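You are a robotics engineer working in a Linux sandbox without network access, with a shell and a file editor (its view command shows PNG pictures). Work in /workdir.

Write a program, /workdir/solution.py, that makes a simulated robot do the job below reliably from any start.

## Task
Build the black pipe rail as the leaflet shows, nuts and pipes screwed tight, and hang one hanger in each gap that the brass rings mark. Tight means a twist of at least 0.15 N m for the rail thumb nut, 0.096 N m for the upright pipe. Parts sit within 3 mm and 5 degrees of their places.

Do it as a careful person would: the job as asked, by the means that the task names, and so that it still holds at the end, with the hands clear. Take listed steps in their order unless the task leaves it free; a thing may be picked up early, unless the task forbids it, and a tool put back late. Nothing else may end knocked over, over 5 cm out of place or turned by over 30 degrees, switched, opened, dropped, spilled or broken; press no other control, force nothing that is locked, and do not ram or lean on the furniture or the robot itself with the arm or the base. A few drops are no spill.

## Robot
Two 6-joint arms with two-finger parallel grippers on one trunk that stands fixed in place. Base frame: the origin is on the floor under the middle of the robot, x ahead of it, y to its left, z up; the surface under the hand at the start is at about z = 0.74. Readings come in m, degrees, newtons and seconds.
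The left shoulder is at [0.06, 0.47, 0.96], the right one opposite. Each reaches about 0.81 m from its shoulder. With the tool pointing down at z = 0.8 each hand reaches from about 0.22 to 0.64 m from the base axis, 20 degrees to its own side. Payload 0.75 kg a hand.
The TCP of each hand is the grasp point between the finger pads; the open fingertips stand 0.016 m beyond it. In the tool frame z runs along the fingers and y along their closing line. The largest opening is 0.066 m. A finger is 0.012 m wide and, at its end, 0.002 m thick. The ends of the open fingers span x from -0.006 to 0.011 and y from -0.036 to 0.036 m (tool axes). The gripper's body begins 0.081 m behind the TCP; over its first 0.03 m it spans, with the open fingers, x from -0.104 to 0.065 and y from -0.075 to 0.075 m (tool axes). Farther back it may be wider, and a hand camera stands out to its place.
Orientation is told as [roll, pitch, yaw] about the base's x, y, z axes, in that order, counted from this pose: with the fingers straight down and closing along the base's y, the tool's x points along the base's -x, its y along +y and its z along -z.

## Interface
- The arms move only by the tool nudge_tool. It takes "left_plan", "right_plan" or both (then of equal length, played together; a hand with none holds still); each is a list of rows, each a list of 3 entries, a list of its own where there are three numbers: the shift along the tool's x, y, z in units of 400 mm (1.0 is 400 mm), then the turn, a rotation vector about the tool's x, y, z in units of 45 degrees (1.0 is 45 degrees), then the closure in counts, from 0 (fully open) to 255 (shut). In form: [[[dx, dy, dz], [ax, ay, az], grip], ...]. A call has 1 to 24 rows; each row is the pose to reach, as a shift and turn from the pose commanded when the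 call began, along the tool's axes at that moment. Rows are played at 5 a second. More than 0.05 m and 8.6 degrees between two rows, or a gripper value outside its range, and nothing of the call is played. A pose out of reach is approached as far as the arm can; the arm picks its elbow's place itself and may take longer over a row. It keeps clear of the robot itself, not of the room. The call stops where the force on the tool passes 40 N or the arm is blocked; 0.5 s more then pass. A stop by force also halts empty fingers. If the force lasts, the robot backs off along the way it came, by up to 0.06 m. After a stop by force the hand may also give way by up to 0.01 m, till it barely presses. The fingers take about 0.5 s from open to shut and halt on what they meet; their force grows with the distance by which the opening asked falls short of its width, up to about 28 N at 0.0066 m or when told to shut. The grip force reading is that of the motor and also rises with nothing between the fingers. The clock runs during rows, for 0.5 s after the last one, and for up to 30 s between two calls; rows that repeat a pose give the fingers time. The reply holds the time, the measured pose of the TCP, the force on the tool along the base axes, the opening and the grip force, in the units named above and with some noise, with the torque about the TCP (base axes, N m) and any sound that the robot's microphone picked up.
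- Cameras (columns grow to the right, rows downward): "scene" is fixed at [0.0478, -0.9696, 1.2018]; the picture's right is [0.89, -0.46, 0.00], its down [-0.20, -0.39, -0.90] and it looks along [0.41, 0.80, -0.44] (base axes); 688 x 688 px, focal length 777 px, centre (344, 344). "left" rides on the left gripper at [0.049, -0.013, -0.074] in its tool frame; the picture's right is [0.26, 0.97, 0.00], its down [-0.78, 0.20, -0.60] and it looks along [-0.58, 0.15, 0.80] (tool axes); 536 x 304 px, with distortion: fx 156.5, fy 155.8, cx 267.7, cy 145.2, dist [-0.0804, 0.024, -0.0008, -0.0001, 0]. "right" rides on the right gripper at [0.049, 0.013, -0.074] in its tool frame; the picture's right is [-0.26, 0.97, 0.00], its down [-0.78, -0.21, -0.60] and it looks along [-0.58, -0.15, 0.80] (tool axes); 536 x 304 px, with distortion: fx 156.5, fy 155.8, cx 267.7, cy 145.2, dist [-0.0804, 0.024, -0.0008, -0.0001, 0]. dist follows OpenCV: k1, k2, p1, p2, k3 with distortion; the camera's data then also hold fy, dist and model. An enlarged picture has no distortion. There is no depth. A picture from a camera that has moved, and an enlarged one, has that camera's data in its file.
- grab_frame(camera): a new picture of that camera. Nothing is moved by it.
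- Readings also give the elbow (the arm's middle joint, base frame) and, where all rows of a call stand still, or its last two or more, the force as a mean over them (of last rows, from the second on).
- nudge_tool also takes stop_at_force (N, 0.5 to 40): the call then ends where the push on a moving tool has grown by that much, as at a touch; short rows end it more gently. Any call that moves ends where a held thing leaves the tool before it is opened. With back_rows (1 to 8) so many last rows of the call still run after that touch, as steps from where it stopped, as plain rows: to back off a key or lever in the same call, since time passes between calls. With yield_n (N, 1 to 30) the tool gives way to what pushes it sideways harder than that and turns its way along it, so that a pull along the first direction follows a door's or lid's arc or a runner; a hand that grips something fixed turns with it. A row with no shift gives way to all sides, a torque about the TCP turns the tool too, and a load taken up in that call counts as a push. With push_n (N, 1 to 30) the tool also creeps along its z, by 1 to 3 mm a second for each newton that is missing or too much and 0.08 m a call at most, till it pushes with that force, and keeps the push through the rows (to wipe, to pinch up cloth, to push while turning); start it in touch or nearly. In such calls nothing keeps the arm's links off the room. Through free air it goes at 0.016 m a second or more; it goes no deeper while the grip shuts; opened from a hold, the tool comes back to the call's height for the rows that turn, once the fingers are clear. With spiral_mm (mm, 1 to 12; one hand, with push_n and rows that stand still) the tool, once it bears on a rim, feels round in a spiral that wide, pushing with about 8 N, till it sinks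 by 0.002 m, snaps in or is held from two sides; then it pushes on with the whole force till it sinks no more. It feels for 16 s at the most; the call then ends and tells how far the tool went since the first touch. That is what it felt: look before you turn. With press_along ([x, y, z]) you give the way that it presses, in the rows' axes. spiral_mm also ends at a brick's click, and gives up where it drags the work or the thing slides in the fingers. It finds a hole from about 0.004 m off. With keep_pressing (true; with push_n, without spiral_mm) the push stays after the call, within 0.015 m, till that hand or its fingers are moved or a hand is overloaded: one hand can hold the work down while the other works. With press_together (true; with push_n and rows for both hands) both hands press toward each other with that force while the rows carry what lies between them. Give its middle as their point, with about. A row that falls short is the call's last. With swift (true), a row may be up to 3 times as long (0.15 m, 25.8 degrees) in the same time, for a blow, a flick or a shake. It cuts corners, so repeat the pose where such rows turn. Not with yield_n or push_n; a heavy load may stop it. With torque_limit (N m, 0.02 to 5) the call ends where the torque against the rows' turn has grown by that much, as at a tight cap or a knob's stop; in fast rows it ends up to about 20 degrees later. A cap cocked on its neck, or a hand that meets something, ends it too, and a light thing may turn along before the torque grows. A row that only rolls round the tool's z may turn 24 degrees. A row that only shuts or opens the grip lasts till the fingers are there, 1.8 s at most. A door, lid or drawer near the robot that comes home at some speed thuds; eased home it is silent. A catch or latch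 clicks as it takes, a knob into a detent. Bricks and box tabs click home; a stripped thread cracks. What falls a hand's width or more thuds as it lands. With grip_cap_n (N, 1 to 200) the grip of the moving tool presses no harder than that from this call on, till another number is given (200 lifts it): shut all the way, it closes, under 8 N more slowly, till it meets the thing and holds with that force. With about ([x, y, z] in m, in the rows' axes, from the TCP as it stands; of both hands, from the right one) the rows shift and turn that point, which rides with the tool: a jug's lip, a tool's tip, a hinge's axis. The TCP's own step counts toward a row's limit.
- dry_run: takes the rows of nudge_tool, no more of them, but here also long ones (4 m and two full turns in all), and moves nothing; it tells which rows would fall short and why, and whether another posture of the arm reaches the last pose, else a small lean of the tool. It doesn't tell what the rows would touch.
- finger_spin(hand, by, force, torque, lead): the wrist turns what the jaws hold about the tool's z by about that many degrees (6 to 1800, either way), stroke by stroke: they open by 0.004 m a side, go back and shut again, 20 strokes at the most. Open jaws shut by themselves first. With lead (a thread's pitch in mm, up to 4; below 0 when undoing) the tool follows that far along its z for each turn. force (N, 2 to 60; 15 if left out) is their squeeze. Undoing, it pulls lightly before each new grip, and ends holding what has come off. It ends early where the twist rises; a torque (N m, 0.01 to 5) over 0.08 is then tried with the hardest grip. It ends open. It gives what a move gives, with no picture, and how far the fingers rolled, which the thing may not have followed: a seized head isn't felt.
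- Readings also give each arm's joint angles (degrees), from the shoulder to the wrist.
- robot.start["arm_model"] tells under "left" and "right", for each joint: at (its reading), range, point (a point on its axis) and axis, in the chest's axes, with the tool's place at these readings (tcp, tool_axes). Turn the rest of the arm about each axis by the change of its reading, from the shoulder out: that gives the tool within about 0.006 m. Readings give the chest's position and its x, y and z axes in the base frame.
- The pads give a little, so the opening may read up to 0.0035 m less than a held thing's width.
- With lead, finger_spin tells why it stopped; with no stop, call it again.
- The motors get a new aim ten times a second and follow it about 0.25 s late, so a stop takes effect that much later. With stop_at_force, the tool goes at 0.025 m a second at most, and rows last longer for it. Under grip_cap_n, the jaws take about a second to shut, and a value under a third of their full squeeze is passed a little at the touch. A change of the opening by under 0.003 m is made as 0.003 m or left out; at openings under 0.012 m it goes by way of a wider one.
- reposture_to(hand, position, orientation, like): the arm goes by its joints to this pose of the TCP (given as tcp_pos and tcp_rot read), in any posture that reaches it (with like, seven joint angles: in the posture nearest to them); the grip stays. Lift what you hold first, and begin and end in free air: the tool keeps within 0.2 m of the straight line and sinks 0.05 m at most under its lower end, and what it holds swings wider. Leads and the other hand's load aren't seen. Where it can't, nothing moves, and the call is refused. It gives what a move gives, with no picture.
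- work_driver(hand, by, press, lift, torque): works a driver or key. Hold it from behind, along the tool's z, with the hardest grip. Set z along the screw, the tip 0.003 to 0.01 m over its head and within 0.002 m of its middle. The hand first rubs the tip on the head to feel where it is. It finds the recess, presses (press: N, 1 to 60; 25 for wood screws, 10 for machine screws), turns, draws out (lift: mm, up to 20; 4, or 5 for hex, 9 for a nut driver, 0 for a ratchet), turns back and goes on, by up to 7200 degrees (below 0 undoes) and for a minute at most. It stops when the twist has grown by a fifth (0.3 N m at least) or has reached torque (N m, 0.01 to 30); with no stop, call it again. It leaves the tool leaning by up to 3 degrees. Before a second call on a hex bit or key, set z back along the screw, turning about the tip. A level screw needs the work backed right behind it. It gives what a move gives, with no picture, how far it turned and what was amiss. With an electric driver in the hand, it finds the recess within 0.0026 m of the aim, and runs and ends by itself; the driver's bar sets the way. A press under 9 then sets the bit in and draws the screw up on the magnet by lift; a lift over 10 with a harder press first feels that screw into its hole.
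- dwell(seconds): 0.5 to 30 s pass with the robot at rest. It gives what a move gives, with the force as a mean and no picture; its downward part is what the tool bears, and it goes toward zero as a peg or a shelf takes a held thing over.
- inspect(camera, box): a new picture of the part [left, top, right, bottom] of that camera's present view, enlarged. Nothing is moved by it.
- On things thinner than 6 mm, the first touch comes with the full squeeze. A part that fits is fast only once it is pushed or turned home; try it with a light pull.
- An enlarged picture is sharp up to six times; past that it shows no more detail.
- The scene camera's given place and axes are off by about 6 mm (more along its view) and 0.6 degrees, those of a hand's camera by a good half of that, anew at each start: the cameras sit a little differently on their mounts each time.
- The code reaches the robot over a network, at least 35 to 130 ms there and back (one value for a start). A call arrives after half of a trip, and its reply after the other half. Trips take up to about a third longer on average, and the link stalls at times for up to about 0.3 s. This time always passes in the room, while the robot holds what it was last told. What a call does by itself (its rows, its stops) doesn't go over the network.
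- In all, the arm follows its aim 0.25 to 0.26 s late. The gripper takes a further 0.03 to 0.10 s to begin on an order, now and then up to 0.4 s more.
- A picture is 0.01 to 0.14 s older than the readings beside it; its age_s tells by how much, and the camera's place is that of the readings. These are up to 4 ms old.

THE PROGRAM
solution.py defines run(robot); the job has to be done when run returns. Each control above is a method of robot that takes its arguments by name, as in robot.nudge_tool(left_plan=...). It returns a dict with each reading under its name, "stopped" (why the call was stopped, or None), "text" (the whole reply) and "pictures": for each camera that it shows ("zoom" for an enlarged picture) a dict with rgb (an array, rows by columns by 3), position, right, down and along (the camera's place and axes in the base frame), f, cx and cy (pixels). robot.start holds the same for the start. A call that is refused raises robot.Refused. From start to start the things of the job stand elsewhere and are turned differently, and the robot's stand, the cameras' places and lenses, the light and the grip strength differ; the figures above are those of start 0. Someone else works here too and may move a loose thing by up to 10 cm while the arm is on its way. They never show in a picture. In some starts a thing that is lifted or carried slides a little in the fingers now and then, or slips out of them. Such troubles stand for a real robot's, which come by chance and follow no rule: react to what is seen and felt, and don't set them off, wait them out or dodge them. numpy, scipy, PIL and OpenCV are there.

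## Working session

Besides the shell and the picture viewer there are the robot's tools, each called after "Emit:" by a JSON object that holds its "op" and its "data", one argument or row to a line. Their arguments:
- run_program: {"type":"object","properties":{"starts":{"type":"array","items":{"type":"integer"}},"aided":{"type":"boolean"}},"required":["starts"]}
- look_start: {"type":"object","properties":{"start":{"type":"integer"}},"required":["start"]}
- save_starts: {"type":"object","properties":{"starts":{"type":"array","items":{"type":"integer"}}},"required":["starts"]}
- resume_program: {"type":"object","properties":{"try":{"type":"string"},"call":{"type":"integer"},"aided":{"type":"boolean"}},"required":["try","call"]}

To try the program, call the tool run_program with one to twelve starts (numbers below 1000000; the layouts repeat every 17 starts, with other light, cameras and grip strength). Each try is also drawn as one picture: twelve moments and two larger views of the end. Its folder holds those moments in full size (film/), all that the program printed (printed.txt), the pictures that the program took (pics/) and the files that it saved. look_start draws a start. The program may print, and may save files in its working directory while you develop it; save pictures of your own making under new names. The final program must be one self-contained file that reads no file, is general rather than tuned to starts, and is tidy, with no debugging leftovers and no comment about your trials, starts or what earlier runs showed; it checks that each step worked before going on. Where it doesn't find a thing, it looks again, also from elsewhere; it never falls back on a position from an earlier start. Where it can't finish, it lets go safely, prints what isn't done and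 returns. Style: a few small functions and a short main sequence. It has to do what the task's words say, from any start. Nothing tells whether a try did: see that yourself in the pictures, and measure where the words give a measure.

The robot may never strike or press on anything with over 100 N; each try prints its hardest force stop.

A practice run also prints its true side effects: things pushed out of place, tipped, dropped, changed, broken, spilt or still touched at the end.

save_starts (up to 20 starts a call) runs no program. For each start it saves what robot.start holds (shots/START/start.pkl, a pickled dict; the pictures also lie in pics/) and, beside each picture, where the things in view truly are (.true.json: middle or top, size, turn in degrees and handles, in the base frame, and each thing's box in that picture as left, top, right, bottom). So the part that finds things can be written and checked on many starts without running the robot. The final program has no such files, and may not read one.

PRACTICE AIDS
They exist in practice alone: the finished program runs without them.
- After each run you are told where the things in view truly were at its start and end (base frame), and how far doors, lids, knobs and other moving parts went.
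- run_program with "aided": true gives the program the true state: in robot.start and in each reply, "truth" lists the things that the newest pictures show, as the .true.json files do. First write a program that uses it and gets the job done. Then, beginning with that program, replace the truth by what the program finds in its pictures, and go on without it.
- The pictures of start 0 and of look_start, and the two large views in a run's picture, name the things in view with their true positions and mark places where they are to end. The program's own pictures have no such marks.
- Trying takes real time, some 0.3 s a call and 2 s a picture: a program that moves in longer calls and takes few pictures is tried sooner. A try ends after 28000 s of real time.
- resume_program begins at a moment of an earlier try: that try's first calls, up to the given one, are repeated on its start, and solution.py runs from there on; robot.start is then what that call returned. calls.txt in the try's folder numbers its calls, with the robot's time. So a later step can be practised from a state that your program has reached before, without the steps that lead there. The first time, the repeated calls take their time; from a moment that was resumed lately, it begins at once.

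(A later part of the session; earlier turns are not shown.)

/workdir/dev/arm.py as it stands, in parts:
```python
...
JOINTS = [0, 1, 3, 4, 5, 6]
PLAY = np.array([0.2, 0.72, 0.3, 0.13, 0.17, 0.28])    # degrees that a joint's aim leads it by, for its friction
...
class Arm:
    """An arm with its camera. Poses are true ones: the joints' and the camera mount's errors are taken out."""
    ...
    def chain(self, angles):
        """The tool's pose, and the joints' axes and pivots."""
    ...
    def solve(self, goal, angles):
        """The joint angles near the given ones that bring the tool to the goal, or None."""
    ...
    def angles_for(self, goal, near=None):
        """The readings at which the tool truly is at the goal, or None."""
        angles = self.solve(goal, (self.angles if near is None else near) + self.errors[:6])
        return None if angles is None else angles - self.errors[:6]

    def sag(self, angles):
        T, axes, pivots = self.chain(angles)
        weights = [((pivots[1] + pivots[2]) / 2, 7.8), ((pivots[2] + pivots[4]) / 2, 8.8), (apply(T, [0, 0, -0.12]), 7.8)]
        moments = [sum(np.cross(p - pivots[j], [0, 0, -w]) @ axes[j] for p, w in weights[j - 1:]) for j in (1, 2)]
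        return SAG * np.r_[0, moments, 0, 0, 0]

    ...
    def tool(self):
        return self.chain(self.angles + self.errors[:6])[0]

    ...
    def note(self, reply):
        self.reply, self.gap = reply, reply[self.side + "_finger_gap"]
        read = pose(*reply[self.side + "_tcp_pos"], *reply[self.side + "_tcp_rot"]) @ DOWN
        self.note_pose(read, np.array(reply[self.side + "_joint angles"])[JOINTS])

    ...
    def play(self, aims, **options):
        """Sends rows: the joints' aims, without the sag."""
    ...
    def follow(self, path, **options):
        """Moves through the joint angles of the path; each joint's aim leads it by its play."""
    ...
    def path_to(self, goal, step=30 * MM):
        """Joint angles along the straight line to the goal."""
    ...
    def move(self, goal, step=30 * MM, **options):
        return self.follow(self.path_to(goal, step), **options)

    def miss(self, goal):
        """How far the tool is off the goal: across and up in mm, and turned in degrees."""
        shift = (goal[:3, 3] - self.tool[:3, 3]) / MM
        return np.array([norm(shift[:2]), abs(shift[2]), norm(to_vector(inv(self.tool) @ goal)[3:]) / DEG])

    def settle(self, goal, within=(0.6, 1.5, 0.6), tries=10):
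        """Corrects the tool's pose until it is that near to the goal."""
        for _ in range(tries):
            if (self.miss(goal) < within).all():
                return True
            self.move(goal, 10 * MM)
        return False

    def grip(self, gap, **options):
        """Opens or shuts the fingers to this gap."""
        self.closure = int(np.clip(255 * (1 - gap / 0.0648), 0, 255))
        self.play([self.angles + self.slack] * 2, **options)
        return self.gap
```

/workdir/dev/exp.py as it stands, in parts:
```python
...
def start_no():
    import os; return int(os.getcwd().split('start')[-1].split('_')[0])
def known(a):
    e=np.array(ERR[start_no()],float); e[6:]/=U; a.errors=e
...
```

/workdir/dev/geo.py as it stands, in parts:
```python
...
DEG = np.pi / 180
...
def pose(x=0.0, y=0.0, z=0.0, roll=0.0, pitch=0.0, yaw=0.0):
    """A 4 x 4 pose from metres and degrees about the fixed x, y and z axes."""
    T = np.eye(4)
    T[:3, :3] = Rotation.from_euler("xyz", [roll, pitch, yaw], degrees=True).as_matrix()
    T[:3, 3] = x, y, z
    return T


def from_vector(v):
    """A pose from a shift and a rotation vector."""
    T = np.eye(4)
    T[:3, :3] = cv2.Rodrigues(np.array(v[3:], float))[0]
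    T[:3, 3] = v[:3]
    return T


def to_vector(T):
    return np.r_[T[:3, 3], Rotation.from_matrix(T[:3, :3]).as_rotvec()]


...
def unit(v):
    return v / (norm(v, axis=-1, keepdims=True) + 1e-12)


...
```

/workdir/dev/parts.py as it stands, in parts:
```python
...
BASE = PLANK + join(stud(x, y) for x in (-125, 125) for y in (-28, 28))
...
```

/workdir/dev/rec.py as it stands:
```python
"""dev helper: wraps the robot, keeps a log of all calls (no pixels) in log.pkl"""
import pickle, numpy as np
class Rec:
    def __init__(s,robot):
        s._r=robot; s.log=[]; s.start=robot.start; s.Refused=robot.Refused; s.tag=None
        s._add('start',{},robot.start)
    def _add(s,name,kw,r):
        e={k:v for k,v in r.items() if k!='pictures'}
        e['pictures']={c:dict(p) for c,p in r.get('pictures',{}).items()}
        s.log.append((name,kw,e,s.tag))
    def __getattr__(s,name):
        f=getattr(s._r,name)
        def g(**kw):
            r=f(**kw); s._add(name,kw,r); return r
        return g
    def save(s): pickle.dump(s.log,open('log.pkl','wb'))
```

Emit:
{"op": "run_program", "data": {
  "starts": [13]
}}

```text
start 13: the program ran to its end; ended at 44 s after 39 calls; force stops 0; side effects: none; picture: runs/011_start13/film.png
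truly, at the start (base frame, m): oak base middle [0.406, -0.104, 0.761], turned -83.0 degrees; pipe flange middle [0.339, -0.354, 0.752], turned -90.0 degrees; brass collar middle [0.448, -0.352, 0.754], turned 39.0 degrees; pipe flange middle [0.338, -0.446, 0.752], turned -90.0 degrees; brass collar middle [0.413, -0.424, 0.754], turned 111.0 degrees; oak brace middle [0.386, -0.518, 0.763], turned 0.0 degrees; top rail middle [0.38, 0.319, 0.765], turned -2.0 degrees; small hanger middle [0.251, 0.206, 0.796], turned -2.0 degrees; small hanger middle [0.284, 0.204, 0.796], turned -2.0 degrees; small hanger middle [0.318, 0.203, 0.796], turned -2.0 degrees; small hanger middle [0.352, 0.202, 0.796], turned -2.0 degrees; small hanger middle [0.386, 0.201, 0.796], turned -2.0 degrees; small hanger middle [0.42, 0.2, 0.796], turned -2.0 degrees; rail thumb nut middle [0.262, -0.334, 0.754], turned -90.0 degrees; rail thumb nut middle [0.256, -0.288, 0.75], turned -163.0 degrees; upright pipe middle [0.502, -0.355, 0.819], turned -90.0 degrees
truly, at the end (base frame, m): oak base middle [0.406, -0.104, 0.761], turned -83.0 degrees; pipe flange middle [0.339, -0.354, 0.752], turned -90.0 degrees; brass collar middle [0.448, -0.352, 0.754], turned 39.0 degrees; pipe flange middle [0.338, -0.446, 0.752], turned -90.0 degrees; brass collar middle [0.413, -0.424, 0.754], turned 111.0 degrees; oak brace middle [0.386, -0.518, 0.763], turned 0.0 degrees; top rail middle [0.38, 0.319, 0.765], turned -2.0 degrees; small hanger middle [0.251, 0.206, 0.796], turned -2.0 degrees; small hanger middle [0.284, 0.204, 0.796], turned -2.0 degrees; small hanger middle [0.318, 0.203, 0.796], turned -2.0 degrees; small hanger middle [0.352, 0.202, 0.796], turned -2.0 degrees; small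 hanger middle [0.386, 0.201, 0.796], turned -2.0 degrees; small hanger middle [0.42, 0.2, 0.796], turned -2.0 degrees; rail thumb nut middle [0.262, -0.334, 0.754], turned -90.0 degrees; rail thumb nut middle [0.256, -0.288, 0.75], turned -163.0 degrees; upright pipe middle [0.502, -0.355, 0.819], turned -90.0 degrees
 7.8 [-0.18  0.52  0.82  0.07 -0.06 -0.11] [-2.9 -4.3 -8.3]
dwell 13.3 [-0.14  0.54  0.79 -0.   -0.12 -0.05] [-2.7 -4.  -8.3]
zero 14.1 [-0.13  0.55  0.77 -0.   -0.11 -0.04] [-2.7 -3.9 -8.3]
zero 14.9 [-0.14  0.56  0.75 -0.   -0.1  -0.05] [-2.6 -3.9 -8.3]
zero 15.6 [-0.13  0.57  0.73 -0.   -0.1  -0.04] [-2.6 -3.8 -8.3]
zero 16.4 [-0.13  0.58  0.73 -0.   -0.11 -0.04] [-2.6 -3.8 -8.4]
zero 17.2 [-0.12  0.59  0.71 -0.   -0.1  -0.13] [-2.6 -3.7 -8.4]
zero 17.9 [-0.12  0.59  0.71 -0.   -0.1  -0.13] [-2.6 -3.7 -8.4]
down 18.7 [-0.15  0.58  0.74  0.08 -0.18 -0.19] [-2.5 -3.6 -8.4]
down 19.4 [-0.15  0.58  0.74  0.08 -0.18 -0.19] [-2.5 -3.6 -8.4]
down 20.2 [-0.07  0.57  0.77  0.02 -0.42 -0.08] [-2.3 -2.8 -8.5]
down 21.0 [-0.07  0.6   0.73  0.02 -0.41 -0.08] [-2.2 -2.7 -8.6]
down 21.8 [-0.06  0.62  0.72  0.02 -0.42 -0.07] [-2.2 -2.6 -8.7]
down 22.5 [-0.11  0.65  0.66  0.03 -0.68 -0.13] [-1.1 -2.1 -8.7]
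down 23.3 [-0.11  0.66  0.67  0.03 -0.69 -0.13] [-1.1 -2.1 -8.8]
down 24.0 [-0.1   0.7   0.67  0.03 -0.73 -0.12] [-1.1 -2.  -9.1]
down 24.8 [-0.1   0.69  0.91  0.04 -0.96 -0.12] [ -1.5  -2.3 -10.2]
down 25.6 [-0.1   0.71  0.92  0.03 -0.99 -0.12] [ -1.5  -2.3 -10.4]
down 26.3 [-0.09  0.79  0.8   0.03 -0.81 -0.1 ] [ -1.6  -2.3 -10.5]
down 27.1 [-0.08  0.75  0.9   0.04 -1.   -0.1 ] [ -1.5  -2.1 -10.6]
dwell 28.1 [-0.06  0.74  0.93  0.04 -1.03 -0.07] [ -1.7  -2.  -10.7]
dwell 29.2 [-0.05  0.83  0.81  0.03 -0.86 -0.06] [ -1.8  -2.  -10.9]
dwell 30.2 [-0.04  0.82  0.84  0.03 -0.89 -0.05] [ -1.9  -2.  -11. ]
dwell 31.3 [-0.04  0.84  0.86  0.03 -0.92 -0.05] [ -1.9  -2.  -11.2]
down5 32.9 [-0.06  1.1   1.15  0.05 -1.75 -0.08] [ -1.2  -1.5 -14.8]
down5 34.4 [-0.05  1.58  1.35  0.05 -2.43 -0.07] [ -0.9  -1.2 -19.8]
down5 36.0 [-0.05  2.03  1.77  0.04 -3.17 -0.06] [ -1.4  -1.6 -25.6]
down5 37.5 [-0.04  2.34  2.05  0.05 -3.89 -0.06] [ -1.2  -1.3 -29.5]
down5 39.1 [-0.04  2.78  2.47  0.05 -4.75 -0.06] [ -1.4  -1.5 -35.2]
sf 40.7 [-0.02  3.29  2.54  0.05 -5.33 -0.04] [ -1.1  -1.  -39.8]
push 41.8 [-0.05  3.81  3.05  0.04 -6.22 -0.07] [ -1.7  -1.9 -46.5]
push 43.0 [-0.01  4.35  3.13  0.05 -6.98 -0.04] [ -1.2  -1.  -51.4]
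push 44.1 [ 0.01  4.89  3.52 -0.04 -7.84  0.02] [ -1.6  -1.5 -57.7]
: 0.0661
right_finger_force: 0.1
right_joint angles: [41.6, 35.1, 0.0, 84.7, 0.0, 60.8, 41.6]
right_elbow: [0.2248, -0.323, 1.1711]
right joints allow a turn about the tool's z of: [130.0, -210.0]
chest position: [0.0001, -0.0001, 0.96]
chest axes: [[1.0, 0.0, 0.0], [0.0, 1.0, 0.0], [0.0, 0.0, 1.0]]
```

```bash
cd /workdir
python3 - <<'E'
import re
s=open('/workdir/dev/arm.py').read()
i=s.index('    def settle('); j=s.index('    def grip(')
s=s[:i]+'''    def inch(self, goal):
        """A short step to the goal, with no allowance for play."""
        turn = to_vector(inv(self.tool) @ goal)[3:]
        aim = self.angles_for(goal @ from_vector(np.r_[0, 0, 0, -self.soft * turn]))
        self.play([aim + self.slack] * self.rows)

    def arrive(self, goal, back=(0, 0, 1), lead=14 * MM, shares=(0.28, 0.1, 0)):
        """Comes to the goal from behind, each joint one way only, so that no play is left for going on."""
        end = self.angles_for(goal)
        away = self.angles_for(pose(*lead * np.array(back)) @ goal, end) - end
        away += np.copysign(self.side_lead, away)
        ways = [self.chain(end + share * away + self.errors[:6])[0] for share in (1, *shares)]
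        self.follow(self.path_to(ways[0]) + [end + away, end + 0.75 * away, end + 0.55 * away])
        for way in ways[1:]:
            self.inch(way)

'''+s[j:]
open('/workdir/dev/arm.py','w').write(s)
E
cat > solution.py <<'E'
import sys; sys.path.insert(0,'/workdir/dev')
from exp import *
@wrap
def run(robot):
    a=Arm(robot,'right'); known(a)
    robot.reposture_to(hand='left',position=[0.3,0.3,1.05],orientation=[0,0,0])
    a.soft,a.rows,a.side_lead={0:(0,1,0.5),4:(0.6,1,0.5),13:(0.6,2,0.5)}[start_no()]
    rng=np.random.default_rng(0); R=[]
    for k in range(14):
        T=pose(rng.uniform(.27,.47),rng.uniform(-.2,-.1),(0.82,0.93)[k%2],yaw=rng.uniform(0,90))@DOWN
        a.move(pose(z=0.04)@T); a.arrive(T); d=lambda T:(a.tool[:3,3]-T[:3,3])*1e3
        o=[d(T)]; m=a.miss(T)[2]
        for z in (-3,-6,-9): a.inch(pose(z=z*MM)@T); o.append(d(pose(z=z*MM)@T))
        R.append(np.r_[[norm(v[:2]) for v in o],[v[2] for v in o],m])
    print(np.array(R)[:,:4].T.round(1)); print(np.mean(R,0))
E
```

```text
(no output)
```

Emit:
{"op": "run_program", "data": {
  "starts": [0,4,13]
}}

```text
start 0: the program ran to its end; ended at 118 s after 113 calls; force stops 0; side effects: none; picture: runs/012_start0/film.png
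truly, at the start (base frame, m): oak base middle [0.408, -0.157, 0.761], turned -91.0 degrees; pipe flange middle [0.372, -0.4, 0.752], turned -90.0 degrees; brass collar middle [0.436, -0.395, 0.754], turned 93.0 degrees; pipe flange middle [0.372, -0.492, 0.752], turned -90.0 degrees; brass collar middle [0.47, -0.459, 0.754], turned -47.0 degrees; oak brace middle [0.42, -0.564, 0.763], turned 0.0 degrees; top rail middle [0.38, 0.282, 0.763], turned 164.0 degrees; small hanger middle [0.298, 0.15, 0.796], turned -4.0 degrees; small hanger middle [0.332, 0.148, 0.796], turned -4.0 degrees; small hanger middle [0.366, 0.146, 0.796], turned -4.0 degrees; small hanger middle [0.4, 0.143, 0.796], turned -4.0 degrees; small hanger middle [0.434, 0.141, 0.796], turned -4.0 degrees; small hanger middle [0.468, 0.138, 0.796], turned -4.0 degrees; rail thumb nut middle [0.295, -0.381, 0.754], turned -90.0 degrees; rail thumb nut middle [0.275, -0.273, 0.75], turned 144.0 degrees; upright pipe middle [0.535, -0.4, 0.819], turned -90.0 degrees
truly, at the end (base frame, m): oak base middle [0.408, -0.157, 0.761], turned -91.0 degrees; pipe flange middle [0.372, -0.4, 0.752], turned -90.0 degrees; brass collar middle [0.436, -0.395, 0.754], turned 93.0 degrees; pipe flange middle [0.372, -0.492, 0.752], turned -90.0 degrees; brass collar middle [0.47, -0.459, 0.754], turned -47.0 degrees; oak brace middle [0.42, -0.564, 0.763], turned 0.0 degrees; top rail middle [0.38, 0.282, 0.763], turned 164.0 degrees; small hanger middle [0.298, 0.15, 0.796], turned -4.0 degrees; small hanger middle [0.332, 0.148, 0.796], turned -4.0 degrees; small hanger middle [0.366, 0.146, 0.796], turned -4.0 degrees; small hanger middle [0.4, 0.143, 0.796], turned -4.0 degrees; small hanger middle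 [0.434, 0.141, 0.796], turned -4.0 degrees; small hanger middle [0.468, 0.138, 0.796], turned -4.0 degrees; rail thumb nut middle [0.295, -0.381, 0.754], turned -90.0 degrees; rail thumb nut middle [0.275, -0.273, 0.75], turned 144.0 degrees; upright pipe middle [0.535, -0.4, 0.819], turned -90.0 degrees
[[2.  0.8 0.7 1.7 1.5 0.1 3.6 0.7 0.  0.4 0.2 1.2 0.7 0.6]
 [1.9 0.6 2.8 0.5 1.2 0.4 2.  0.9 0.1 0.4 1.  0.6 0.7 0.2]
 [0.8 0.5 0.7 0.6 2.3 1.5 0.8 0.8 0.7 0.1 2.9 1.1 0.4 1.2]
 [3.4 1.9 1.2 0.3 1.2 1.  1.2 0.7 0.9 1.1 1.6 1.2 1.  0.5]]
[ 1.02  0.94  1.03  1.24 -0.76  0.09  0.53  0.44  0.31]

start 4: the program ran to its end; ended at 122 s after 113 calls; force stops 0; side effects: none; picture: runs/012_start4/film.png
truly, at the start (base frame, m): oak base middle [0.476, -0.099, 0.761], turned -98.0 degrees; pipe flange middle [0.372, -0.35, 0.752], turned -90.0 degrees; brass collar middle [0.489, -0.36, 0.754], turned 63.0 degrees; pipe flange middle [0.372, -0.442, 0.752], turned -90.0 degrees; brass collar middle [0.437, -0.38, 0.754], turned -10.0 degrees; oak brace middle [0.42, -0.514, 0.763], turned 0.0 degrees; top rail middle [0.43, 0.327, 0.765], turned -2.0 degrees; small hanger middle [0.301, 0.214, 0.796], turned -2.0 degrees; small hanger middle [0.335, 0.213, 0.796], turned -2.0 degrees; small hanger middle [0.369, 0.212, 0.796], turned -2.0 degrees; small hanger middle [0.403, 0.21, 0.796], turned -2.0 degrees; small hanger middle [0.437, 0.209, 0.796], turned -2.0 degrees; small hanger middle [0.471, 0.208, 0.796], turned -2.0 degrees; rail thumb nut middle [0.295, -0.331, 0.754], turned -90.0 degrees; rail thumb nut middle [0.295, -0.374, 0.754], turned -90.0 degrees; upright pipe middle [0.535, -0.35, 0.819], turned -90.0 degrees
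truly, at the end (base frame, m): oak base middle [0.476, -0.099, 0.761], turned -98.0 degrees; pipe flange middle [0.372, -0.35, 0.752], turned -90.0 degrees; brass collar middle [0.489, -0.36, 0.754], turned 63.0 degrees; pipe flange middle [0.372, -0.442, 0.752], turned -90.0 degrees; brass collar middle [0.437, -0.38, 0.754], turned -10.0 degrees; oak brace middle [0.42, -0.514, 0.763], turned 0.0 degrees; top rail middle [0.43, 0.327, 0.765], turned -2.0 degrees; small hanger middle [0.301, 0.214, 0.796], turned -2.0 degrees; small hanger middle [0.335, 0.213, 0.796], turned -2.0 degrees; small hanger middle [0.369, 0.212, 0.796], turned -2.0 degrees; small hanger middle [0.403, 0.21, 0.796], turned -2.0 degrees; small hanger middle [0.437, 0.209, 0.796], turned -2.0 degrees; small hanger middle [0.471, 0.208, 0.796], turned -2.0 degrees; rail thumb nut middle [0.295, -0.331, 0.754], turned -90.0 degrees; rail thumb nut middle [0.295, -0.374, 0.754], turned -90.0 degrees; upright pipe middle [0.535, -0.35, 0.819], turned -90.0 degrees
[[2.  0.3 1.  0.7 1.7 0.4 0.6 0.4 2.7 0.5 0.3 0.9 0.3 0.5]
 [2.6 1.1 1.  0.6 3.6 0.7 0.7 1.  3.3 0.7 0.2 0.8 0.6 0.6]
 [1.9 0.9 1.1 1.9 2.3 0.7 0.6 0.7 0.4 1.7 1.2 0.7 0.9 1. ]
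 [0.9 1.  1.5 1.6 0.9 0.4 0.3 0.2 1.  0.4 0.9 1.8 0.4 0.9]]
[ 0.89  1.24  1.15  0.87 -0.68 -0.6   0.21  0.1   0.33]

start 13: the program ran to its end; ended at 134 s after 113 calls; force stops 0; side effects: none; picture: runs/012_start13/film.png
truly, at the start (base frame, m): oak base middle [0.406, -0.104, 0.761], turned -83.0 degrees; pipe flange middle [0.339, -0.354, 0.752], turned -90.0 degrees; brass collar middle [0.448, -0.352, 0.754], turned 39.0 degrees; pipe flange middle [0.338, -0.446, 0.752], turned -90.0 degrees; brass collar middle [0.413, -0.424, 0.754], turned 111.0 degrees; oak brace middle [0.386, -0.518, 0.763], turned 0.0 degrees; top rail middle [0.38, 0.319, 0.765], turned -2.0 degrees; small hanger middle [0.251, 0.206, 0.796], turned -2.0 degrees; small hanger middle [0.284, 0.204, 0.796], turned -2.0 degrees; small hanger middle [0.318, 0.203, 0.796], turned -2.0 degrees; small hanger middle [0.352, 0.202, 0.796], turned -2.0 degrees; small hanger middle [0.386, 0.201, 0.796], turned -2.0 degrees; small hanger middle [0.42, 0.2, 0.796], turned -2.0 degrees; rail thumb nut middle [0.262, -0.334, 0.754], turned -90.0 degrees; rail thumb nut middle [0.256, -0.288, 0.75], turned -163.0 degrees; upright pipe middle [0.502, -0.355, 0.819], turned -90.0 degrees
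truly, at the end (base frame, m): oak base middle [0.406, -0.104, 0.761], turned -83.0 degrees; pipe flange middle [0.339, -0.354, 0.752], turned -90.0 degrees; brass collar middle [0.448, -0.352, 0.754], turned 39.0 degrees; pipe flange middle [0.338, -0.446, 0.752], turned -90.0 degrees; brass collar middle [0.413, -0.424, 0.754], turned 111.0 degrees; oak brace middle [0.386, -0.518, 0.763], turned 0.0 degrees; top rail middle [0.38, 0.319, 0.765], turned -2.0 degrees; small hanger middle [0.251, 0.206, 0.796], turned -2.0 degrees; small hanger middle [0.284, 0.204, 0.796], turned -2.0 degrees; small hanger middle [0.318, 0.203, 0.796], turned -2.0 degrees; small hanger middle [0.352, 0.202, 0.796], turned -2.0 degrees; small hanger middle [0.386, 0.201, 0.796], turned -2.0 degrees; small hanger middle [0.42, 0.2, 0.796], turned -2.0 degrees; rail thumb nut middle [0.262, -0.334, 0.754], turned -90.0 degrees; rail thumb nut middle [0.256, -0.288, 0.75], turned -163.0 degrees; upright pipe middle [0.502, -0.355, 0.819], turned -90.0 degrees
[[1.  1.8 0.6 0.3 0.6 0.9 1.1 0.6 0.2 1.1 0.8 1.  1.1 0.8]
 [0.9 1.1 0.7 0.7 1.2 0.9 1.5 0.5 0.2 3.4 0.3 0.1 1.4 0.1]
 [1.5 1.6 0.7 0.3 1.1 1.1 0.3 1.  0.2 1.6 0.5 1.  1.4 1.1]
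 [1.1 1.3 1.9 1.  2.2 1.1 1.1 0.7 1.6 0.8 0.6 2.6 1.7 0.2]]
[ 0.86  0.93  0.95  1.28 -0.32  0.04  0.26 -0.34  0.3 ]
```

```bash
cd /workdir/dev; cat > j3.py <<'E'
from exp import *
from dbg import tool
import sys
L=pickle.load(open(sys.argv[1]+'/log.pkl','rb'))
class R: start=L[0][2]
a=Arm(R,'right'); C=a.chain(a.rest-a.sag(a.rest))[0]; qc=a.rest; prev=None; k=0
for n,kw,r,t in L:
    if n=='nudge_tool':
        row=kw['right_plan'][-1]; C=C@from_vector(np.r_[np.array(row[0])*.4,np.array(row[1])*45*DEG]); qj=np.array(r['right_joint angles'])[JOINTS]
        qc=a.solve(C,qj); a.note(r); q=a.angles
        if prev is not None and int(sys.argv[2])<=k<int(sys.argv[3]): print('%2d'%len(kw['right_plan']),'dc',(qc-prev[0]).clip(-9,9),'dq',(qj-prev[2]).clip(-9,9),'e',qc+a.sag(qc)-q, 'dt %.1f'%(r['time']-prev[3]))
        prev=qc,q,qj,r['time']; k+=1
E
python3 j3.py ../runs/012_start4 0 8; echo; python3 j3.py ../runs/012_start4 32 40; echo;  python3 j3.py ../runs/012_start4 64 72
```

```text
 4 dc [ 0.06  2.89  1.64 -0.28 -4.83  0.21] dq [-0.4  2.9  0.9 -0.5 -5.5  0.1] e [ 0.15  0.78  0.04  0.2   0.18 -0.3 ] dt 1.6
 1 dc [ 0.19  0.27  0.96  0.08 -0.85  0.1 ] dq [ 0.1  0.3  0.6  0.  -0.4  0. ] e [ 0.21  0.65  0.42  0.27 -0.21 -0.24] dt 0.8
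 1 dc [ 0.17  0.36  0.34  0.11 -0.5   0.04] dq [ 0.1  0.4  0.6  0.  -1.   0. ] e [ 0.28  0.66  0.21  0.38  0.19 -0.2 ] dt 0.8
 1 dc [ 0.13  0.18 -0.07  0.13  0.11 -0.  ] dq [0.2 0.2 0.2 0.5 0.1 0. ] e [ 0.28  0.56  0.01  0.09  0.1  -0.19] dt 0.9
 1 dc [-0.09  0.41 -0.44 -0.04 -0.   -0.17] dq [ 0.   0.3  0.  -0.2  0.   0. ] e [ 0.16  0.71 -0.5   0.16  0.23 -0.35] dt 0.9
 1 dc [-0.09  0.53 -0.53  0.01 -0.12 -0.16] dq [ 0.   0.5 -0.3  0.   0.   0. ] e [ 0.05  0.77 -0.76  0.19  0.18 -0.54] dt 0.8
 1 dc [-0.11  0.43 -0.25  0.02 -0.35 -0.18] dq [ 0.   0.5 -0.4  0.1 -0.3 -0.4] e [-0.02  0.68 -0.55  0.1  -0.04 -0.21] dt 0.8

11 dc [-6.33 -9.    9.    0.03 -9.   -9.  ] dq [-5.7 -8.9  9.  -0.1 -9.  -9. ] e [-0.35 -0.6   0.04  0.17  0.17 -0.48] dt 2.8
 4 dc [ 0.01  4.1   1.48  0.21 -4.41  0.15] dq [-0.1  3.   0.9  0.4 -4.2 -0.7] e [-0.26  0.48  0.76 -0.02 -0.31  0.26] dt 1.5
 1 dc [-0.06  0.09  1.12 -0.02 -1.11  0.08] dq [ 0.   0.   1.3  0.  -1.3  0.1] e [-0.28  0.6   0.46 -0.11  0.04  0.33] dt 0.8
 1 dc [-0.14  0.39  0.02 -0.09 -0.25  0.05] dq [-0.2  0.2  0.3  0.  -0.5  0. ] e [-0.19  0.76  0.28 -0.2   0.22  0.42] dt 0.9
 1 dc [ 0.03  0.33 -0.04 -0.11 -0.11  0.18] dq [ 0.   0.5  0.  -0.3  0.1  0.3] e [-0.2   0.58  0.2   0.12  0.05  0.24] dt 0.8
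 1 dc [ 0.08  0.33 -0.35  0.06 -0.05  0.11] dq [ 0.   0.3  0.  -0.2  0.1  0.4] e [-0.12  0.64 -0.24  0.38 -0.11 -0.16] dt 0.8
 1 dc [ 0.13  0.52 -0.65  0.14 -0.14 -0.05] dq [ 0.   0.6 -0.2  0.2 -0.2  0. ] e [ 0.02  0.66 -0.66  0.25  0.02 -0.15] dt 0.8
 1 dc [ 0.08  0.33 -0.33  0.03 -0.27 -0.07] dq [ 0.   0.4 -0.6  0.   0.   0. ] e [ 0.1   0.46 -0.25  0.23 -0.37 -0.2 ] dt 0.8

 5 dc [-9.    9.   -6.95 -0.22 -5.89 -9.  ] dq [-9.   9.  -6.4 -0.1 -5.4 -9. ] e [-0.09  0.5  -0.59 -0.23 -0.2  -0.43] dt 1.6
 4 dc [ 0.27  2.82  1.59  0.22 -4.58  0.12] dq [ 0.5  2.9  0.6  0.  -4.8 -0.5] e [-0.33  0.47  0.32  0.    0.09  0.17] dt 1.4
 1 dc [-0.    0.09  0.9   0.04 -0.8   0.08] dq [ 0.   0.   0.8  0.  -0.8  0.1] e [-0.31  0.51  0.46 -0.04  0.02  0.23] dt 0.8
 1 dc [-0.1   0.39  0.35 -0.03 -0.55  0.03] dq [-0.2  0.2  0.7  0.  -0.9  0. ] e [-0.22  0.64  0.15 -0.08  0.38  0.25] dt 0.8
 1 dc [ 0.03  0.3  -0.17 -0.05  0.07  0.12] dq [0.  0.5 0.  0.  0.3 0. ] e [-0.19  0.5  -0.07 -0.09  0.1   0.38] dt 0.8
 1 dc [ 0.04  0.45 -0.61 -0.04  0.02  0.13] dq [ 0.   0.4 -0.2  0.   0.2  0. ] e [-0.16  0.52 -0.5  -0.11 -0.03  0.49] dt 0.9
 1 dc [ 0.03  0.46 -0.59 -0.03 -0.18  0.12] dq [ 0.   0.3 -0.2  0.  -0.7  0. ] e [-0.09  0.74 -0.86 -0.17  0.51  0.55] dt 0.9
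 1 dc [ 0.06  0.31  0.17 -0.04 -0.5   0.11] dq [ 0.   0.5 -0.2 -0.2  0.   0.3] e [-0.02  0.57 -0.45 -0.03 -0.03  0.47] dt 0.8
```

```bash
cd /workdir; python3 - <<'E'
s=open('/workdir/dev/arm.py').read()
i=s.index('    def inch('); j=s.index('    def grip(')
s=s[:i]+'''    def glide(self, aim):
        """Brings the joints' aims slowly to these, since a jerk throws the wrist through its play."""
        start = self.angles + self.slack
        n = int(np.clip(abs(aim - start).max() / self.pace + 1, 2, 24))
        self.play([start + (aim - start) * k / n for k in range(1, n + 1)])

    def inch(self, goal):
        """A short step to the goal, with no allowance for play."""
        turn = to_vector(inv(self.tool) @ goal)[3:]
        self.glide(self.angles_for(goal @ from_vector(np.r_[0, 0, 0, -self.soft * turn])) + self.slack)

    def arrive(self, goal, back=(0, 0, 1), lead=10 * MM, shares=(0.25, 0.08, 0)):
        """Comes to the goal from behind, each joint one way only, so that no play is left for going on."""
        end = self.angles_for(goal)
        away = self.angles_for(pose(*lead * np.array(back)) @ goal, end) - end
        away += np.copysign(self.side_lead, away)
        ways = [self.chain(end + share * away + self.errors[:6])[0] for share in (1, *shares)]
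        self.move(ways[0])
        self.glide(end + 0.55 * away - np.copysign(PLAY, away))
        for way in ways[1:]:
            self.inch(way)

'''+s[j:]
open('/workdir/dev/arm.py','w').write(s)
s=open('/workdir/solution.py').read()
s=s.replace("a.soft,a.rows,a.side_lead={0:(0,1,0.5),4:(0.6,1,0.5),13:(0.6,2,0.5)}","a.soft,a.pace,a.side_lead={0:(0.6,0.15,0.5),4:(0.6,0.04,0.5),13:(0.6,0.08,0.5)}")
open('/workdir/solution.py','w').write(s)
E
```

```text
(no output)
```

Emit:
{"op": "run_program", "data": {
  "starts": [0,4,13]
}}

```text
start 0: the program ran to its end; ended at 197 s after 127 calls; force stops 0; side effects: none; picture: runs/013_start0/film.png
truly, at the start (base frame, m): oak base middle [0.408, -0.157, 0.761], turned -91.0 degrees; pipe flange middle [0.372, -0.4, 0.752], turned -90.0 degrees; brass collar middle [0.436, -0.395, 0.754], turned 93.0 degrees; pipe flange middle [0.372, -0.492, 0.752], turned -90.0 degrees; brass collar middle [0.47, -0.459, 0.754], turned -47.0 degrees; oak brace middle [0.42, -0.564, 0.763], turned 0.0 degrees; top rail middle [0.38, 0.282, 0.763], turned 164.0 degrees; small hanger middle [0.298, 0.15, 0.796], turned -4.0 degrees; small hanger middle [0.332, 0.148, 0.796], turned -4.0 degrees; small hanger middle [0.366, 0.146, 0.796], turned -4.0 degrees; small hanger middle [0.4, 0.143, 0.796], turned -4.0 degrees; small hanger middle [0.434, 0.141, 0.796], turned -4.0 degrees; small hanger middle [0.468, 0.138, 0.796], turned -4.0 degrees; rail thumb nut middle [0.295, -0.381, 0.754], turned -90.0 degrees; rail thumb nut middle [0.275, -0.273, 0.75], turned 144.0 degrees; upright pipe middle [0.535, -0.4, 0.819], turned -90.0 degrees
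truly, at the end (base frame, m): oak base middle [0.408, -0.157, 0.761], turned -91.0 degrees; pipe flange middle [0.372, -0.4, 0.752], turned -90.0 degrees; brass collar middle [0.436, -0.395, 0.754], turned 93.0 degrees; pipe flange middle [0.372, -0.492, 0.752], turned -90.0 degrees; brass collar middle [0.47, -0.459, 0.754], turned -47.0 degrees; oak brace middle [0.42, -0.564, 0.763], turned 0.0 degrees; top rail middle [0.38, 0.282, 0.763], turned 164.0 degrees; small hanger middle [0.298, 0.15, 0.796], turned -4.0 degrees; small hanger middle [0.332, 0.148, 0.796], turned -4.0 degrees; small hanger middle [0.366, 0.146, 0.796], turned -4.0 degrees; small hanger middle [0.4, 0.143, 0.796], turned -4.0 degrees; small hanger middle [0.434, 0.141, 0.796], turned -4.0 degrees; small hanger middle [0.468, 0.138, 0.796], turned -4.0 degrees; rail thumb nut middle [0.295, -0.381, 0.754], turned -90.0 degrees; rail thumb nut middle [0.275, -0.273, 0.75], turned 144.0 degrees; upright pipe middle [0.535, -0.4, 0.819], turned -90.0 degrees
[[0.4 0.4 1.2 1.4 0.1 0.6 0.6 1.5 1.7 2.3 1.6 2.5 2.  0.1]
 [2.2 1.4 0.8 1.3 2.2 1.2 2.1 1.6 1.3 0.9 2.3 0.9 1.  0.3]
 [3.7 1.5 1.2 2.2 3.  0.8 3.7 0.7 2.7 2.9 2.8 3.4 2.5 0.6]
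 [2.3 0.7 0.8 2.7 0.8 1.1 0.3 2.4 1.2 1.4 1.  1.3 2.9 0.6]]
[ 1.16  1.39  2.27  1.39 -0.59  0.27  0.96 -0.12  0.43]

start 4: the program ran to its end; ended at 377 s after 127 calls; force stops 0; side effects: none; picture: runs/013_start4/film.png
truly, at the start (base frame, m): oak base middle [0.476, -0.099, 0.761], turned -98.0 degrees; pipe flange middle [0.372, -0.35, 0.752], turned -90.0 degrees; brass collar middle [0.489, -0.36, 0.754], turned 63.0 degrees; pipe flange middle [0.372, -0.442, 0.752], turned -90.0 degrees; brass collar middle [0.437, -0.38, 0.754], turned -10.0 degrees; oak brace middle [0.42, -0.514, 0.763], turned 0.0 degrees; top rail middle [0.43, 0.327, 0.765], turned -2.0 degrees; small hanger middle [0.301, 0.214, 0.796], turned -2.0 degrees; small hanger middle [0.335, 0.213, 0.796], turned -2.0 degrees; small hanger middle [0.369, 0.212, 0.796], turned -2.0 degrees; small hanger middle [0.403, 0.21, 0.796], turned -2.0 degrees; small hanger middle [0.437, 0.209, 0.796], turned -2.0 degrees; small hanger middle [0.471, 0.208, 0.796], turned -2.0 degrees; rail thumb nut middle [0.295, -0.331, 0.754], turned -90.0 degrees; rail thumb nut middle [0.295, -0.374, 0.754], turned -90.0 degrees; upright pipe middle [0.535, -0.35, 0.819], turned -90.0 degrees
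truly, at the end (base frame, m): oak base middle [0.476, -0.099, 0.761], turned -98.0 degrees; pipe flange middle [0.372, -0.35, 0.752], turned -90.0 degrees; brass collar middle [0.489, -0.36, 0.754], turned 63.0 degrees; pipe flange middle [0.372, -0.442, 0.752], turned -90.0 degrees; brass collar middle [0.437, -0.38, 0.754], turned -10.0 degrees; oak brace middle [0.42, -0.514, 0.763], turned 0.0 degrees; top rail middle [0.43, 0.327, 0.765], turned -2.0 degrees; small hanger middle [0.301, 0.214, 0.796], turned -2.0 degrees; small hanger middle [0.335, 0.213, 0.796], turned -2.0 degrees; small hanger middle [0.369, 0.212, 0.796], turned -2.0 degrees; small hanger middle [0.403, 0.21, 0.796], turned -2.0 degrees; small hanger middle [0.437, 0.209, 0.796], turned -2.0 degrees; small hanger middle [0.471, 0.208, 0.796], turned -2.0 degrees; rail thumb nut middle [0.295, -0.331, 0.754], turned -90.0 degrees; rail thumb nut middle [0.295, -0.374, 0.754], turned -90.0 degrees; upright pipe middle [0.535, -0.35, 0.819], turned -90.0 degrees
[[2.3 0.7 0.8 0.7 1.2 1.2 0.5 3.1 2.5 2.4 0.6 1.4 1.2 0.7]
 [0.5 1.7 2.5 1.6 1.2 0.8 0.8 1.5 2.1 0.6 1.1 1.  0.5 0.4]
 [2.2 2.  1.2 1.5 1.4 1.3 0.7 2.8 1.4 1.2 0.6 1.  1.6 0.5]
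 [3.6 0.5 1.6 1.5 1.5 1.7 2.  2.7 3.1 1.2 1.  0.7 2.7 0.6]]
[ 1.37  1.16  1.38  1.75 -0.4   0.06  0.16  0.41  0.4 ]

start 13: the program ran to its end; ended at 248 s after 127 calls; force stops 0; side effects: none; picture: runs/013_start13/film.png
truly, at the start (base frame, m): oak base middle [0.406, -0.104, 0.761], turned -83.0 degrees; pipe flange middle [0.339, -0.354, 0.752], turned -90.0 degrees; brass collar middle [0.448, -0.352, 0.754], turned 39.0 degrees; pipe flange middle [0.338, -0.446, 0.752], turned -90.0 degrees; brass collar middle [0.413, -0.424, 0.754], turned 111.0 degrees; oak brace middle [0.386, -0.518, 0.763], turned 0.0 degrees; top rail middle [0.38, 0.319, 0.765], turned -2.0 degrees; small hanger middle [0.251, 0.206, 0.796], turned -2.0 degrees; small hanger middle [0.284, 0.204, 0.796], turned -2.0 degrees; small hanger middle [0.318, 0.203, 0.796], turned -2.0 degrees; small hanger middle [0.352, 0.202, 0.796], turned -2.0 degrees; small hanger middle [0.386, 0.201, 0.796], turned -2.0 degrees; small hanger middle [0.42, 0.2, 0.796], turned -2.0 degrees; rail thumb nut middle [0.262, -0.334, 0.754], turned -90.0 degrees; rail thumb nut middle [0.256, -0.288, 0.75], turned -163.0 degrees; upright pipe middle [0.502, -0.355, 0.819], turned -90.0 degrees
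truly, at the end (base frame, m): oak base middle [0.406, -0.104, 0.761], turned -83.0 degrees; pipe flange middle [0.339, -0.354, 0.752], turned -90.0 degrees; brass collar middle [0.448, -0.352, 0.754], turned 39.0 degrees; pipe flange middle [0.338, -0.446, 0.752], turned -90.0 degrees; brass collar middle [0.413, -0.424, 0.754], turned 111.0 degrees; oak brace middle [0.386, -0.518, 0.763], turned 0.0 degrees; top rail middle [0.38, 0.319, 0.765], turned -2.0 degrees; small hanger middle [0.251, 0.206, 0.796], turned -2.0 degrees; small hanger middle [0.284, 0.204, 0.796], turned -2.0 degrees; small hanger middle [0.318, 0.203, 0.796], turned -2.0 degrees; small hanger middle [0.352, 0.202, 0.796], turned -2.0 degrees; small hanger middle [0.386, 0.201, 0.796], turned -2.0 degrees; small hanger middle [0.42, 0.2, 0.796], turned -2.0 degrees; rail thumb nut middle [0.262, -0.334, 0.754], turned -90.0 degrees; rail thumb nut middle [0.256, -0.288, 0.75], turned -163.0 degrees; upright pipe middle [0.502, -0.355, 0.819], turned -90.0 degrees
[[1.8 0.7 2.4 1.1 1.2 0.9 1.  1.1 0.5 0.9 1.3 1.  0.4 1.2]
 [2.4 0.4 1.  1.6 1.1 0.9 0.9 1.  1.  0.4 2.6 1.  1.4 1.4]
 [1.3 0.6 2.7 1.7 1.3 1.2 1.  0.9 1.7 0.3 3.8 1.  1.  0.2]
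 [1.1 0.3 2.5 0.9 1.3 1.6 1.  0.9 1.8 0.5 1.2 1.  1.2 1.6]]
[ 1.11  1.23  1.35  1.21 -0.54  0.22  0.18 -0.18  0.37]
```

```bash
cd /workdir/dev; python3 j3.py ../runs/013_start4 1 9; echo; python3 j3.py ../runs/013_start4 64 72; echo;  python3 j3.py ../runs/013_start0 37 45
```

```text
 1 dc [-0.56  2.41  1.33 -0.75 -4.28  1.  ] dq [-0.7  2.3  0.8 -0.5 -5.1  0.1] e [-0.19  0.85 -0.17 -0.32  0.36  0.6 ] dt 1.0
21 dc [ 0.62  0.81  0.41  0.29 -0.41 -0.4 ] dq [ 0.1  0.9  0.3  0.  -0.2  0.1] e [ 0.37  0.73  0.04 -0.05  0.08  0.02] dt 4.8
18 dc [ 0.42  0.28  0.52  0.06 -0.71  0.2 ] dq [ 0.6  0.3  0.4  0.  -0.9  0.3] e [0.2  0.79 0.09 0.07 0.29 0.01] dt 4.2
10 dc [-0.05  0.22  0.38  0.12 -0.39 -0.19] dq [0.  0.3 0.6 0.  0.  0. ] e [ 0.1   0.62 -0.04  0.24 -0.14 -0.28] dt 2.6
15 dc [-0.05  0.25 -0.58  0.16  0.17 -0.24] dq [ 0.   0.3 -0.1  0.1 -0.2 -0.3] e [ 0.07  0.63 -0.62  0.21  0.27 -0.19] dt 3.6
13 dc [-0.07  0.32 -0.48  0.08 -0.   -0.14] dq [ 0.   0.4 -0.6  0.   0.4  0. ] e [-0.04  0.53 -0.33  0.32 -0.22 -0.28] dt 3.3
20 dc [-0.1   0.27  0.32  0.09 -0.8  -0.14] dq [ 0.   0.3 -0.1  0.1 -0.7 -0.1] e [-0.13  0.56 -0.04  0.33 -0.18 -0.45] dt 4.6
22 dc [-0.11  0.18  0.72  0.06 -0.88 -0.16] dq [ 0.   0.2  0.2  0.1 -0.9  0. ] e [-0.23  0.46  0.58  0.33 -0.27 -0.56] dt 5.0

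 1 dc [ 0.75  2.35  3.49  0.3  -4.97 -0.5 ] dq [ 0.9  1.   2.5  0.1 -4.5 -0.5] e [ 0.2   0.59  0.46  0.13 -0.28 -0.18] dt 0.8
24 dc [-0.62  0.52  1.02 -0.42 -1.18  0.79] dq [ 0.   0.6  1.2 -0.3 -1.3  0.4] e [-0.35  0.44  0.31 -0.03 -0.21  0.2 ] dt 5.4
14 dc [-0.54  0.18  0.26 -0.04 -0.49 -0.24] dq [-0.6  0.3  0.3  0.  -0.5 -0.2] e [-0.27  0.31  0.3  -0.07 -0.11  0.08] dt 3.5
 9 dc [-0.03  0.03  0.31 -0.07 -0.35  0.14] dq [-0.1  0.   0.7  0.  -0.9  0. ] e [-0.18  0.38 -0.18 -0.16  0.47  0.26] dt 2.4
 6 dc [ 0.04  0.07 -0.22 -0.1   0.22  0.2 ] dq [ 0.   0.   0.  -0.2  0.7  0.1] e [-0.1   0.42 -0.37 -0.1  -0.09  0.44] dt 1.9
14 dc [ 0.12  0.52 -0.3  -0.03 -0.47  0.26] dq [-0.1  0.6 -0.3 -0.1 -0.2  0.5] e [-0.03  0.35 -0.34  0.1  -0.39  0.17] dt 3.4
19 dc [ 0.14  0.18  0.3   0.06 -0.75  0.09] dq [ 0.   0.2 -0.1  0.1 -0.9  0. ] e [ 0.1   0.31  0.07  0.01 -0.24  0.2 ] dt 4.4
24 dc [ 0.09 -0.11  1.14 -0.   -0.97  0.02] dq [ 0.1  0.1  0.7  0.  -1.   0. ] e [ 0.18  0.14  0.55 -0.01 -0.21  0.23] dt 5.4

 1 dc [ 0.9   3.03  1.15  0.67 -3.88 -0.5 ] dq [ 0.3  1.3  1.6  0.4 -4.3 -0.5] e [ 0.35  0.84  0.05  0.13  0.12 -0.28] dt 0.8
 7 dc [-0.31  0.92  0.42 -0.47 -0.75  0.79] dq [ 0.1  1.1  0.5 -0.1 -0.6 -0.1] e [-0.03  0.7  -0.12 -0.23  0.02  0.49] dt 1.9
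 4 dc [-0.19  0.43 -0.56 -0.1  -0.01  0.08] dq [ 0.   0.4 -0.3 -0.2 -0.2  0.1] e [-0.2   0.8  -0.48 -0.13  0.25  0.49] dt 1.4
 2 dc [-0.23  0.28 -0.09 -0.05 -0.26  0.07] dq [-0.3  0.3  0.   0.   0.   0.2] e [-0.16  0.82 -0.52 -0.17 -0.02  0.42] dt 0.9
 2 dc [-0.01  0.2  -0.09 -0.06 -0.26  0.16] dq [ 0.   0.2 -0.2  0.   0.   0. ] e [-0.14  0.74 -0.39 -0.23 -0.21  0.61] dt 1.0
 5 dc [ 0.03  0.22  0.25 -0.06 -0.61  0.19] dq [ 0.   0.2 -0.1 -0.2 -0.7  0.2] e [-0.11  0.77 -0.12 -0.11 -0.12  0.51] dt 1.6
 6 dc [ 0.07  0.16  0.72  0.01 -0.8   0.12] dq [-0.1  0.2  0.4  0.  -1.   0.2] e [-0.02  0.81  0.28 -0.13 -0.04  0.56] dt 1.8
 6 dc [ 0.08  0.2   0.79  0.   -0.73  0.1 ] dq [ 0.   0.1  1.   0.  -1.   0.1] e [ 0.07  0.88  0.09 -0.12  0.35  0.47] dt 1.7
```

```bash
cd /workdir; cat > solution.py <<'E'
import sys; sys.path.insert(0,'/workdir/dev')
from exp import *
@wrap
def run(robot):
    a=Arm(robot,'right')
    robot.reposture_to(hand='left',position=[0.3,0.3,1.05],orientation=[0,0,0])
    rng=np.random.default_rng(0); st={}
    def play(Ts):
        rows=[]
        for T in Ts:
            v=to_vector(inv(st['T'])@T); rows.append([list(v[:3]/0.4),list(v[3:]/DEG/45),0])
        a.note(robot.nudge_tool(right_plan=rows)); st['T']=Ts[-1]
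    for P in ((0.27,-0.15,0.80),(0.5,-0.14,0.80),(0.5,-0.14,0.92)):
        T0=pose(*P)@DOWN; st['T']=pose(z=0.02)@T0
        a.note(robot.reposture_to(hand='right',position=list(st['T'][:3,3]),orientation=[0,0,0])); q0=a.solve(T0,a.angles)
        rad=unit(np.r_[np.array(P[:2])-[.06,-.47],0]); tan=np.cross([0,0,1],rad); out=[]
        for name in ('n2','n6','s2','s5','dith','dith2','shake'):
            E=[]
            for k in range(8):
                T=pose(*rng.uniform(-.0015,.0015,2),-0.003*(k%2))@T0; q=a.solve(T,q0); up=a.solve(pose(z=0.02)@T,q)-q
                fk=lambda q:a.chain(q)[0]
                if name[0]=='n': n=int(name[1]); Ts=[pose(z=0.02)@T]*3+[pose(z=0.02*(1-(i+1)/n))@T for i in range(n)]
                elif name in('s2','s5'): n=int(name[1]); w=up+np.copysign(1.0,up); Ts=[fk(q+w)]*3+[fk(q+w*(1-(i+1)/n)) for i in range(n)]
                elif name=='dith': D=np.array([.3,.8,.5,.3,.35,.4]); Ts=[fk(q+up)]+[fk(q+D*2.2*0.87**i*(-1)**i) for i in range(16)]+[T]
                elif name=='dith2': D=np.array([.3,.8,.5,.3,.35,.4]); Ts=[fk(q+up)]+[fk(q+D*1.6*0.87**(i//2)*(-1)**(i//2)) for i in range(20)]+[T]
                else: D=np.array([.35,0,.5,.25,.25,.3]); Ts=[fk(q+up)]+[fk(q+up*(1-(i+1)/12)+D*(-1)**i*(1-i/24)) for i in range(12)]+[T]
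                play(Ts); d=(a.tool[:3,3]-T[:3,3])*1e3; E.append([d@rad,d@tan,d[2]])
            print(name,np.mean(E,0).round(1),np.std(E,0,ddof=1))
E
```

```text
(no output)
```

Emit:
{"op": "run_program", "data": {
  "starts": [13]
}}

```text
start 13: the program ran to its end; ended at 228 s after 92 calls; force stops 0; side effects: none; picture: runs/014_start13/film.png
truly, at the start (base frame, m): oak base middle [0.406, -0.104, 0.761], turned -83.0 degrees; pipe flange middle [0.339, -0.354, 0.752], turned -90.0 degrees; brass collar middle [0.448, -0.352, 0.754], turned 39.0 degrees; pipe flange middle [0.338, -0.446, 0.752], turned -90.0 degrees; brass collar middle [0.413, -0.424, 0.754], turned 111.0 degrees; oak brace middle [0.386, -0.518, 0.763], turned 0.0 degrees; top rail middle [0.38, 0.319, 0.765], turned -2.0 degrees; small hanger middle [0.251, 0.206, 0.796], turned -2.0 degrees; small hanger middle [0.284, 0.204, 0.796], turned -2.0 degrees; small hanger middle [0.318, 0.203, 0.796], turned -2.0 degrees; small hanger middle [0.352, 0.202, 0.796], turned -2.0 degrees; small hanger middle [0.386, 0.201, 0.796], turned -2.0 degrees; small hanger middle [0.42, 0.2, 0.796], turned -2.0 degrees; rail thumb nut middle [0.262, -0.334, 0.754], turned -90.0 degrees; rail thumb nut middle [0.256, -0.288, 0.75], turned -163.0 degrees; upright pipe middle [0.502, -0.355, 0.819], turned -90.0 degrees
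truly, at the end (base frame, m): oak base middle [0.406, -0.104, 0.761], turned -83.0 degrees; pipe flange middle [0.339, -0.354, 0.752], turned -90.0 degrees; brass collar middle [0.448, -0.352, 0.754], turned 39.0 degrees; pipe flange middle [0.338, -0.446, 0.752], turned -90.0 degrees; brass collar middle [0.413, -0.424, 0.754], turned 111.0 degrees; oak brace middle [0.386, -0.518, 0.763], turned 0.0 degrees; top rail middle [0.38, 0.319, 0.765], turned -2.0 degrees; small hanger middle [0.251, 0.206, 0.796], turned -2.0 degrees; small hanger middle [0.284, 0.204, 0.796], turned -2.0 degrees; small hanger middle [0.318, 0.203, 0.796], turned -2.0 degrees; small hanger middle [0.352, 0.202, 0.796], turned -2.0 degrees; small hanger middle [0.386, 0.201, 0.796], turned -2.0 degrees; small hanger middle [0.42, 0.2, 0.796], turned -2.0 degrees; rail thumb nut middle [0.262, -0.334, 0.754], turned -90.0 degrees; rail thumb nut middle [0.256, -0.288, 0.75], turned -163.0 degrees; upright pipe middle [0.502, -0.355, 0.819], turned -90.0 degrees
n2 [-1.9  0.1 -2. ] [0.42 0.95 0.37]
n6 [-2.5 -0.  -2.6] [1.12 0.54 0.8 ]
s2 [-1.5 -1.5 -1.8] [0.31 0.43 0.35]
s5 [-1.8 -1.6 -2.3] [0.59 0.57 0.75]
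dith [-5.1  0.6 -6.6] [0.68 0.49 0.59]
dith2 [-5.4  0.1 -7.6] [0.53 0.41 0.27]
shake [-2.3 -0.1 -2.8] [0.52 0.39 0.4 ]
n2 [-3.2  1.4 -6. ] [0.38 0.8  0.56]
n6 [-2.9  0.6 -6. ] [0.63 0.54 0.76]
s2 [-2.1 -1.7 -5.1] [0.41 0.44 0.36]
s5 [-2.4 -1.7 -5.4] [0.74 1.38 0.66]
Traceback (most recent call last):
  File "/workdir/dev/exp.py", line 15, in run
    try: f(robot)
         ~^^^^^^^
  File "solution.py", line 27, in run
    play(Ts); d=(a.tool[:3,3]-T[:3,3])*1e3; E.append([d@rad,d@tan,d[2]])
    ~~~~^^^^
  File "solution.py", line 12, in play
    a.note(robot.nudge_tool(right_plan=rows)); st['T']=Ts[-1]
           ~~~~~~~~~~~~~~~~^^^^^^^^^^^^^^^^^
  File "/workdir/dev/rec.py", line 14, in g
    r=f(**kw); s._add(name,kw,r); return r
Refused: row 3 steps farther than a row can; nothing moved
```

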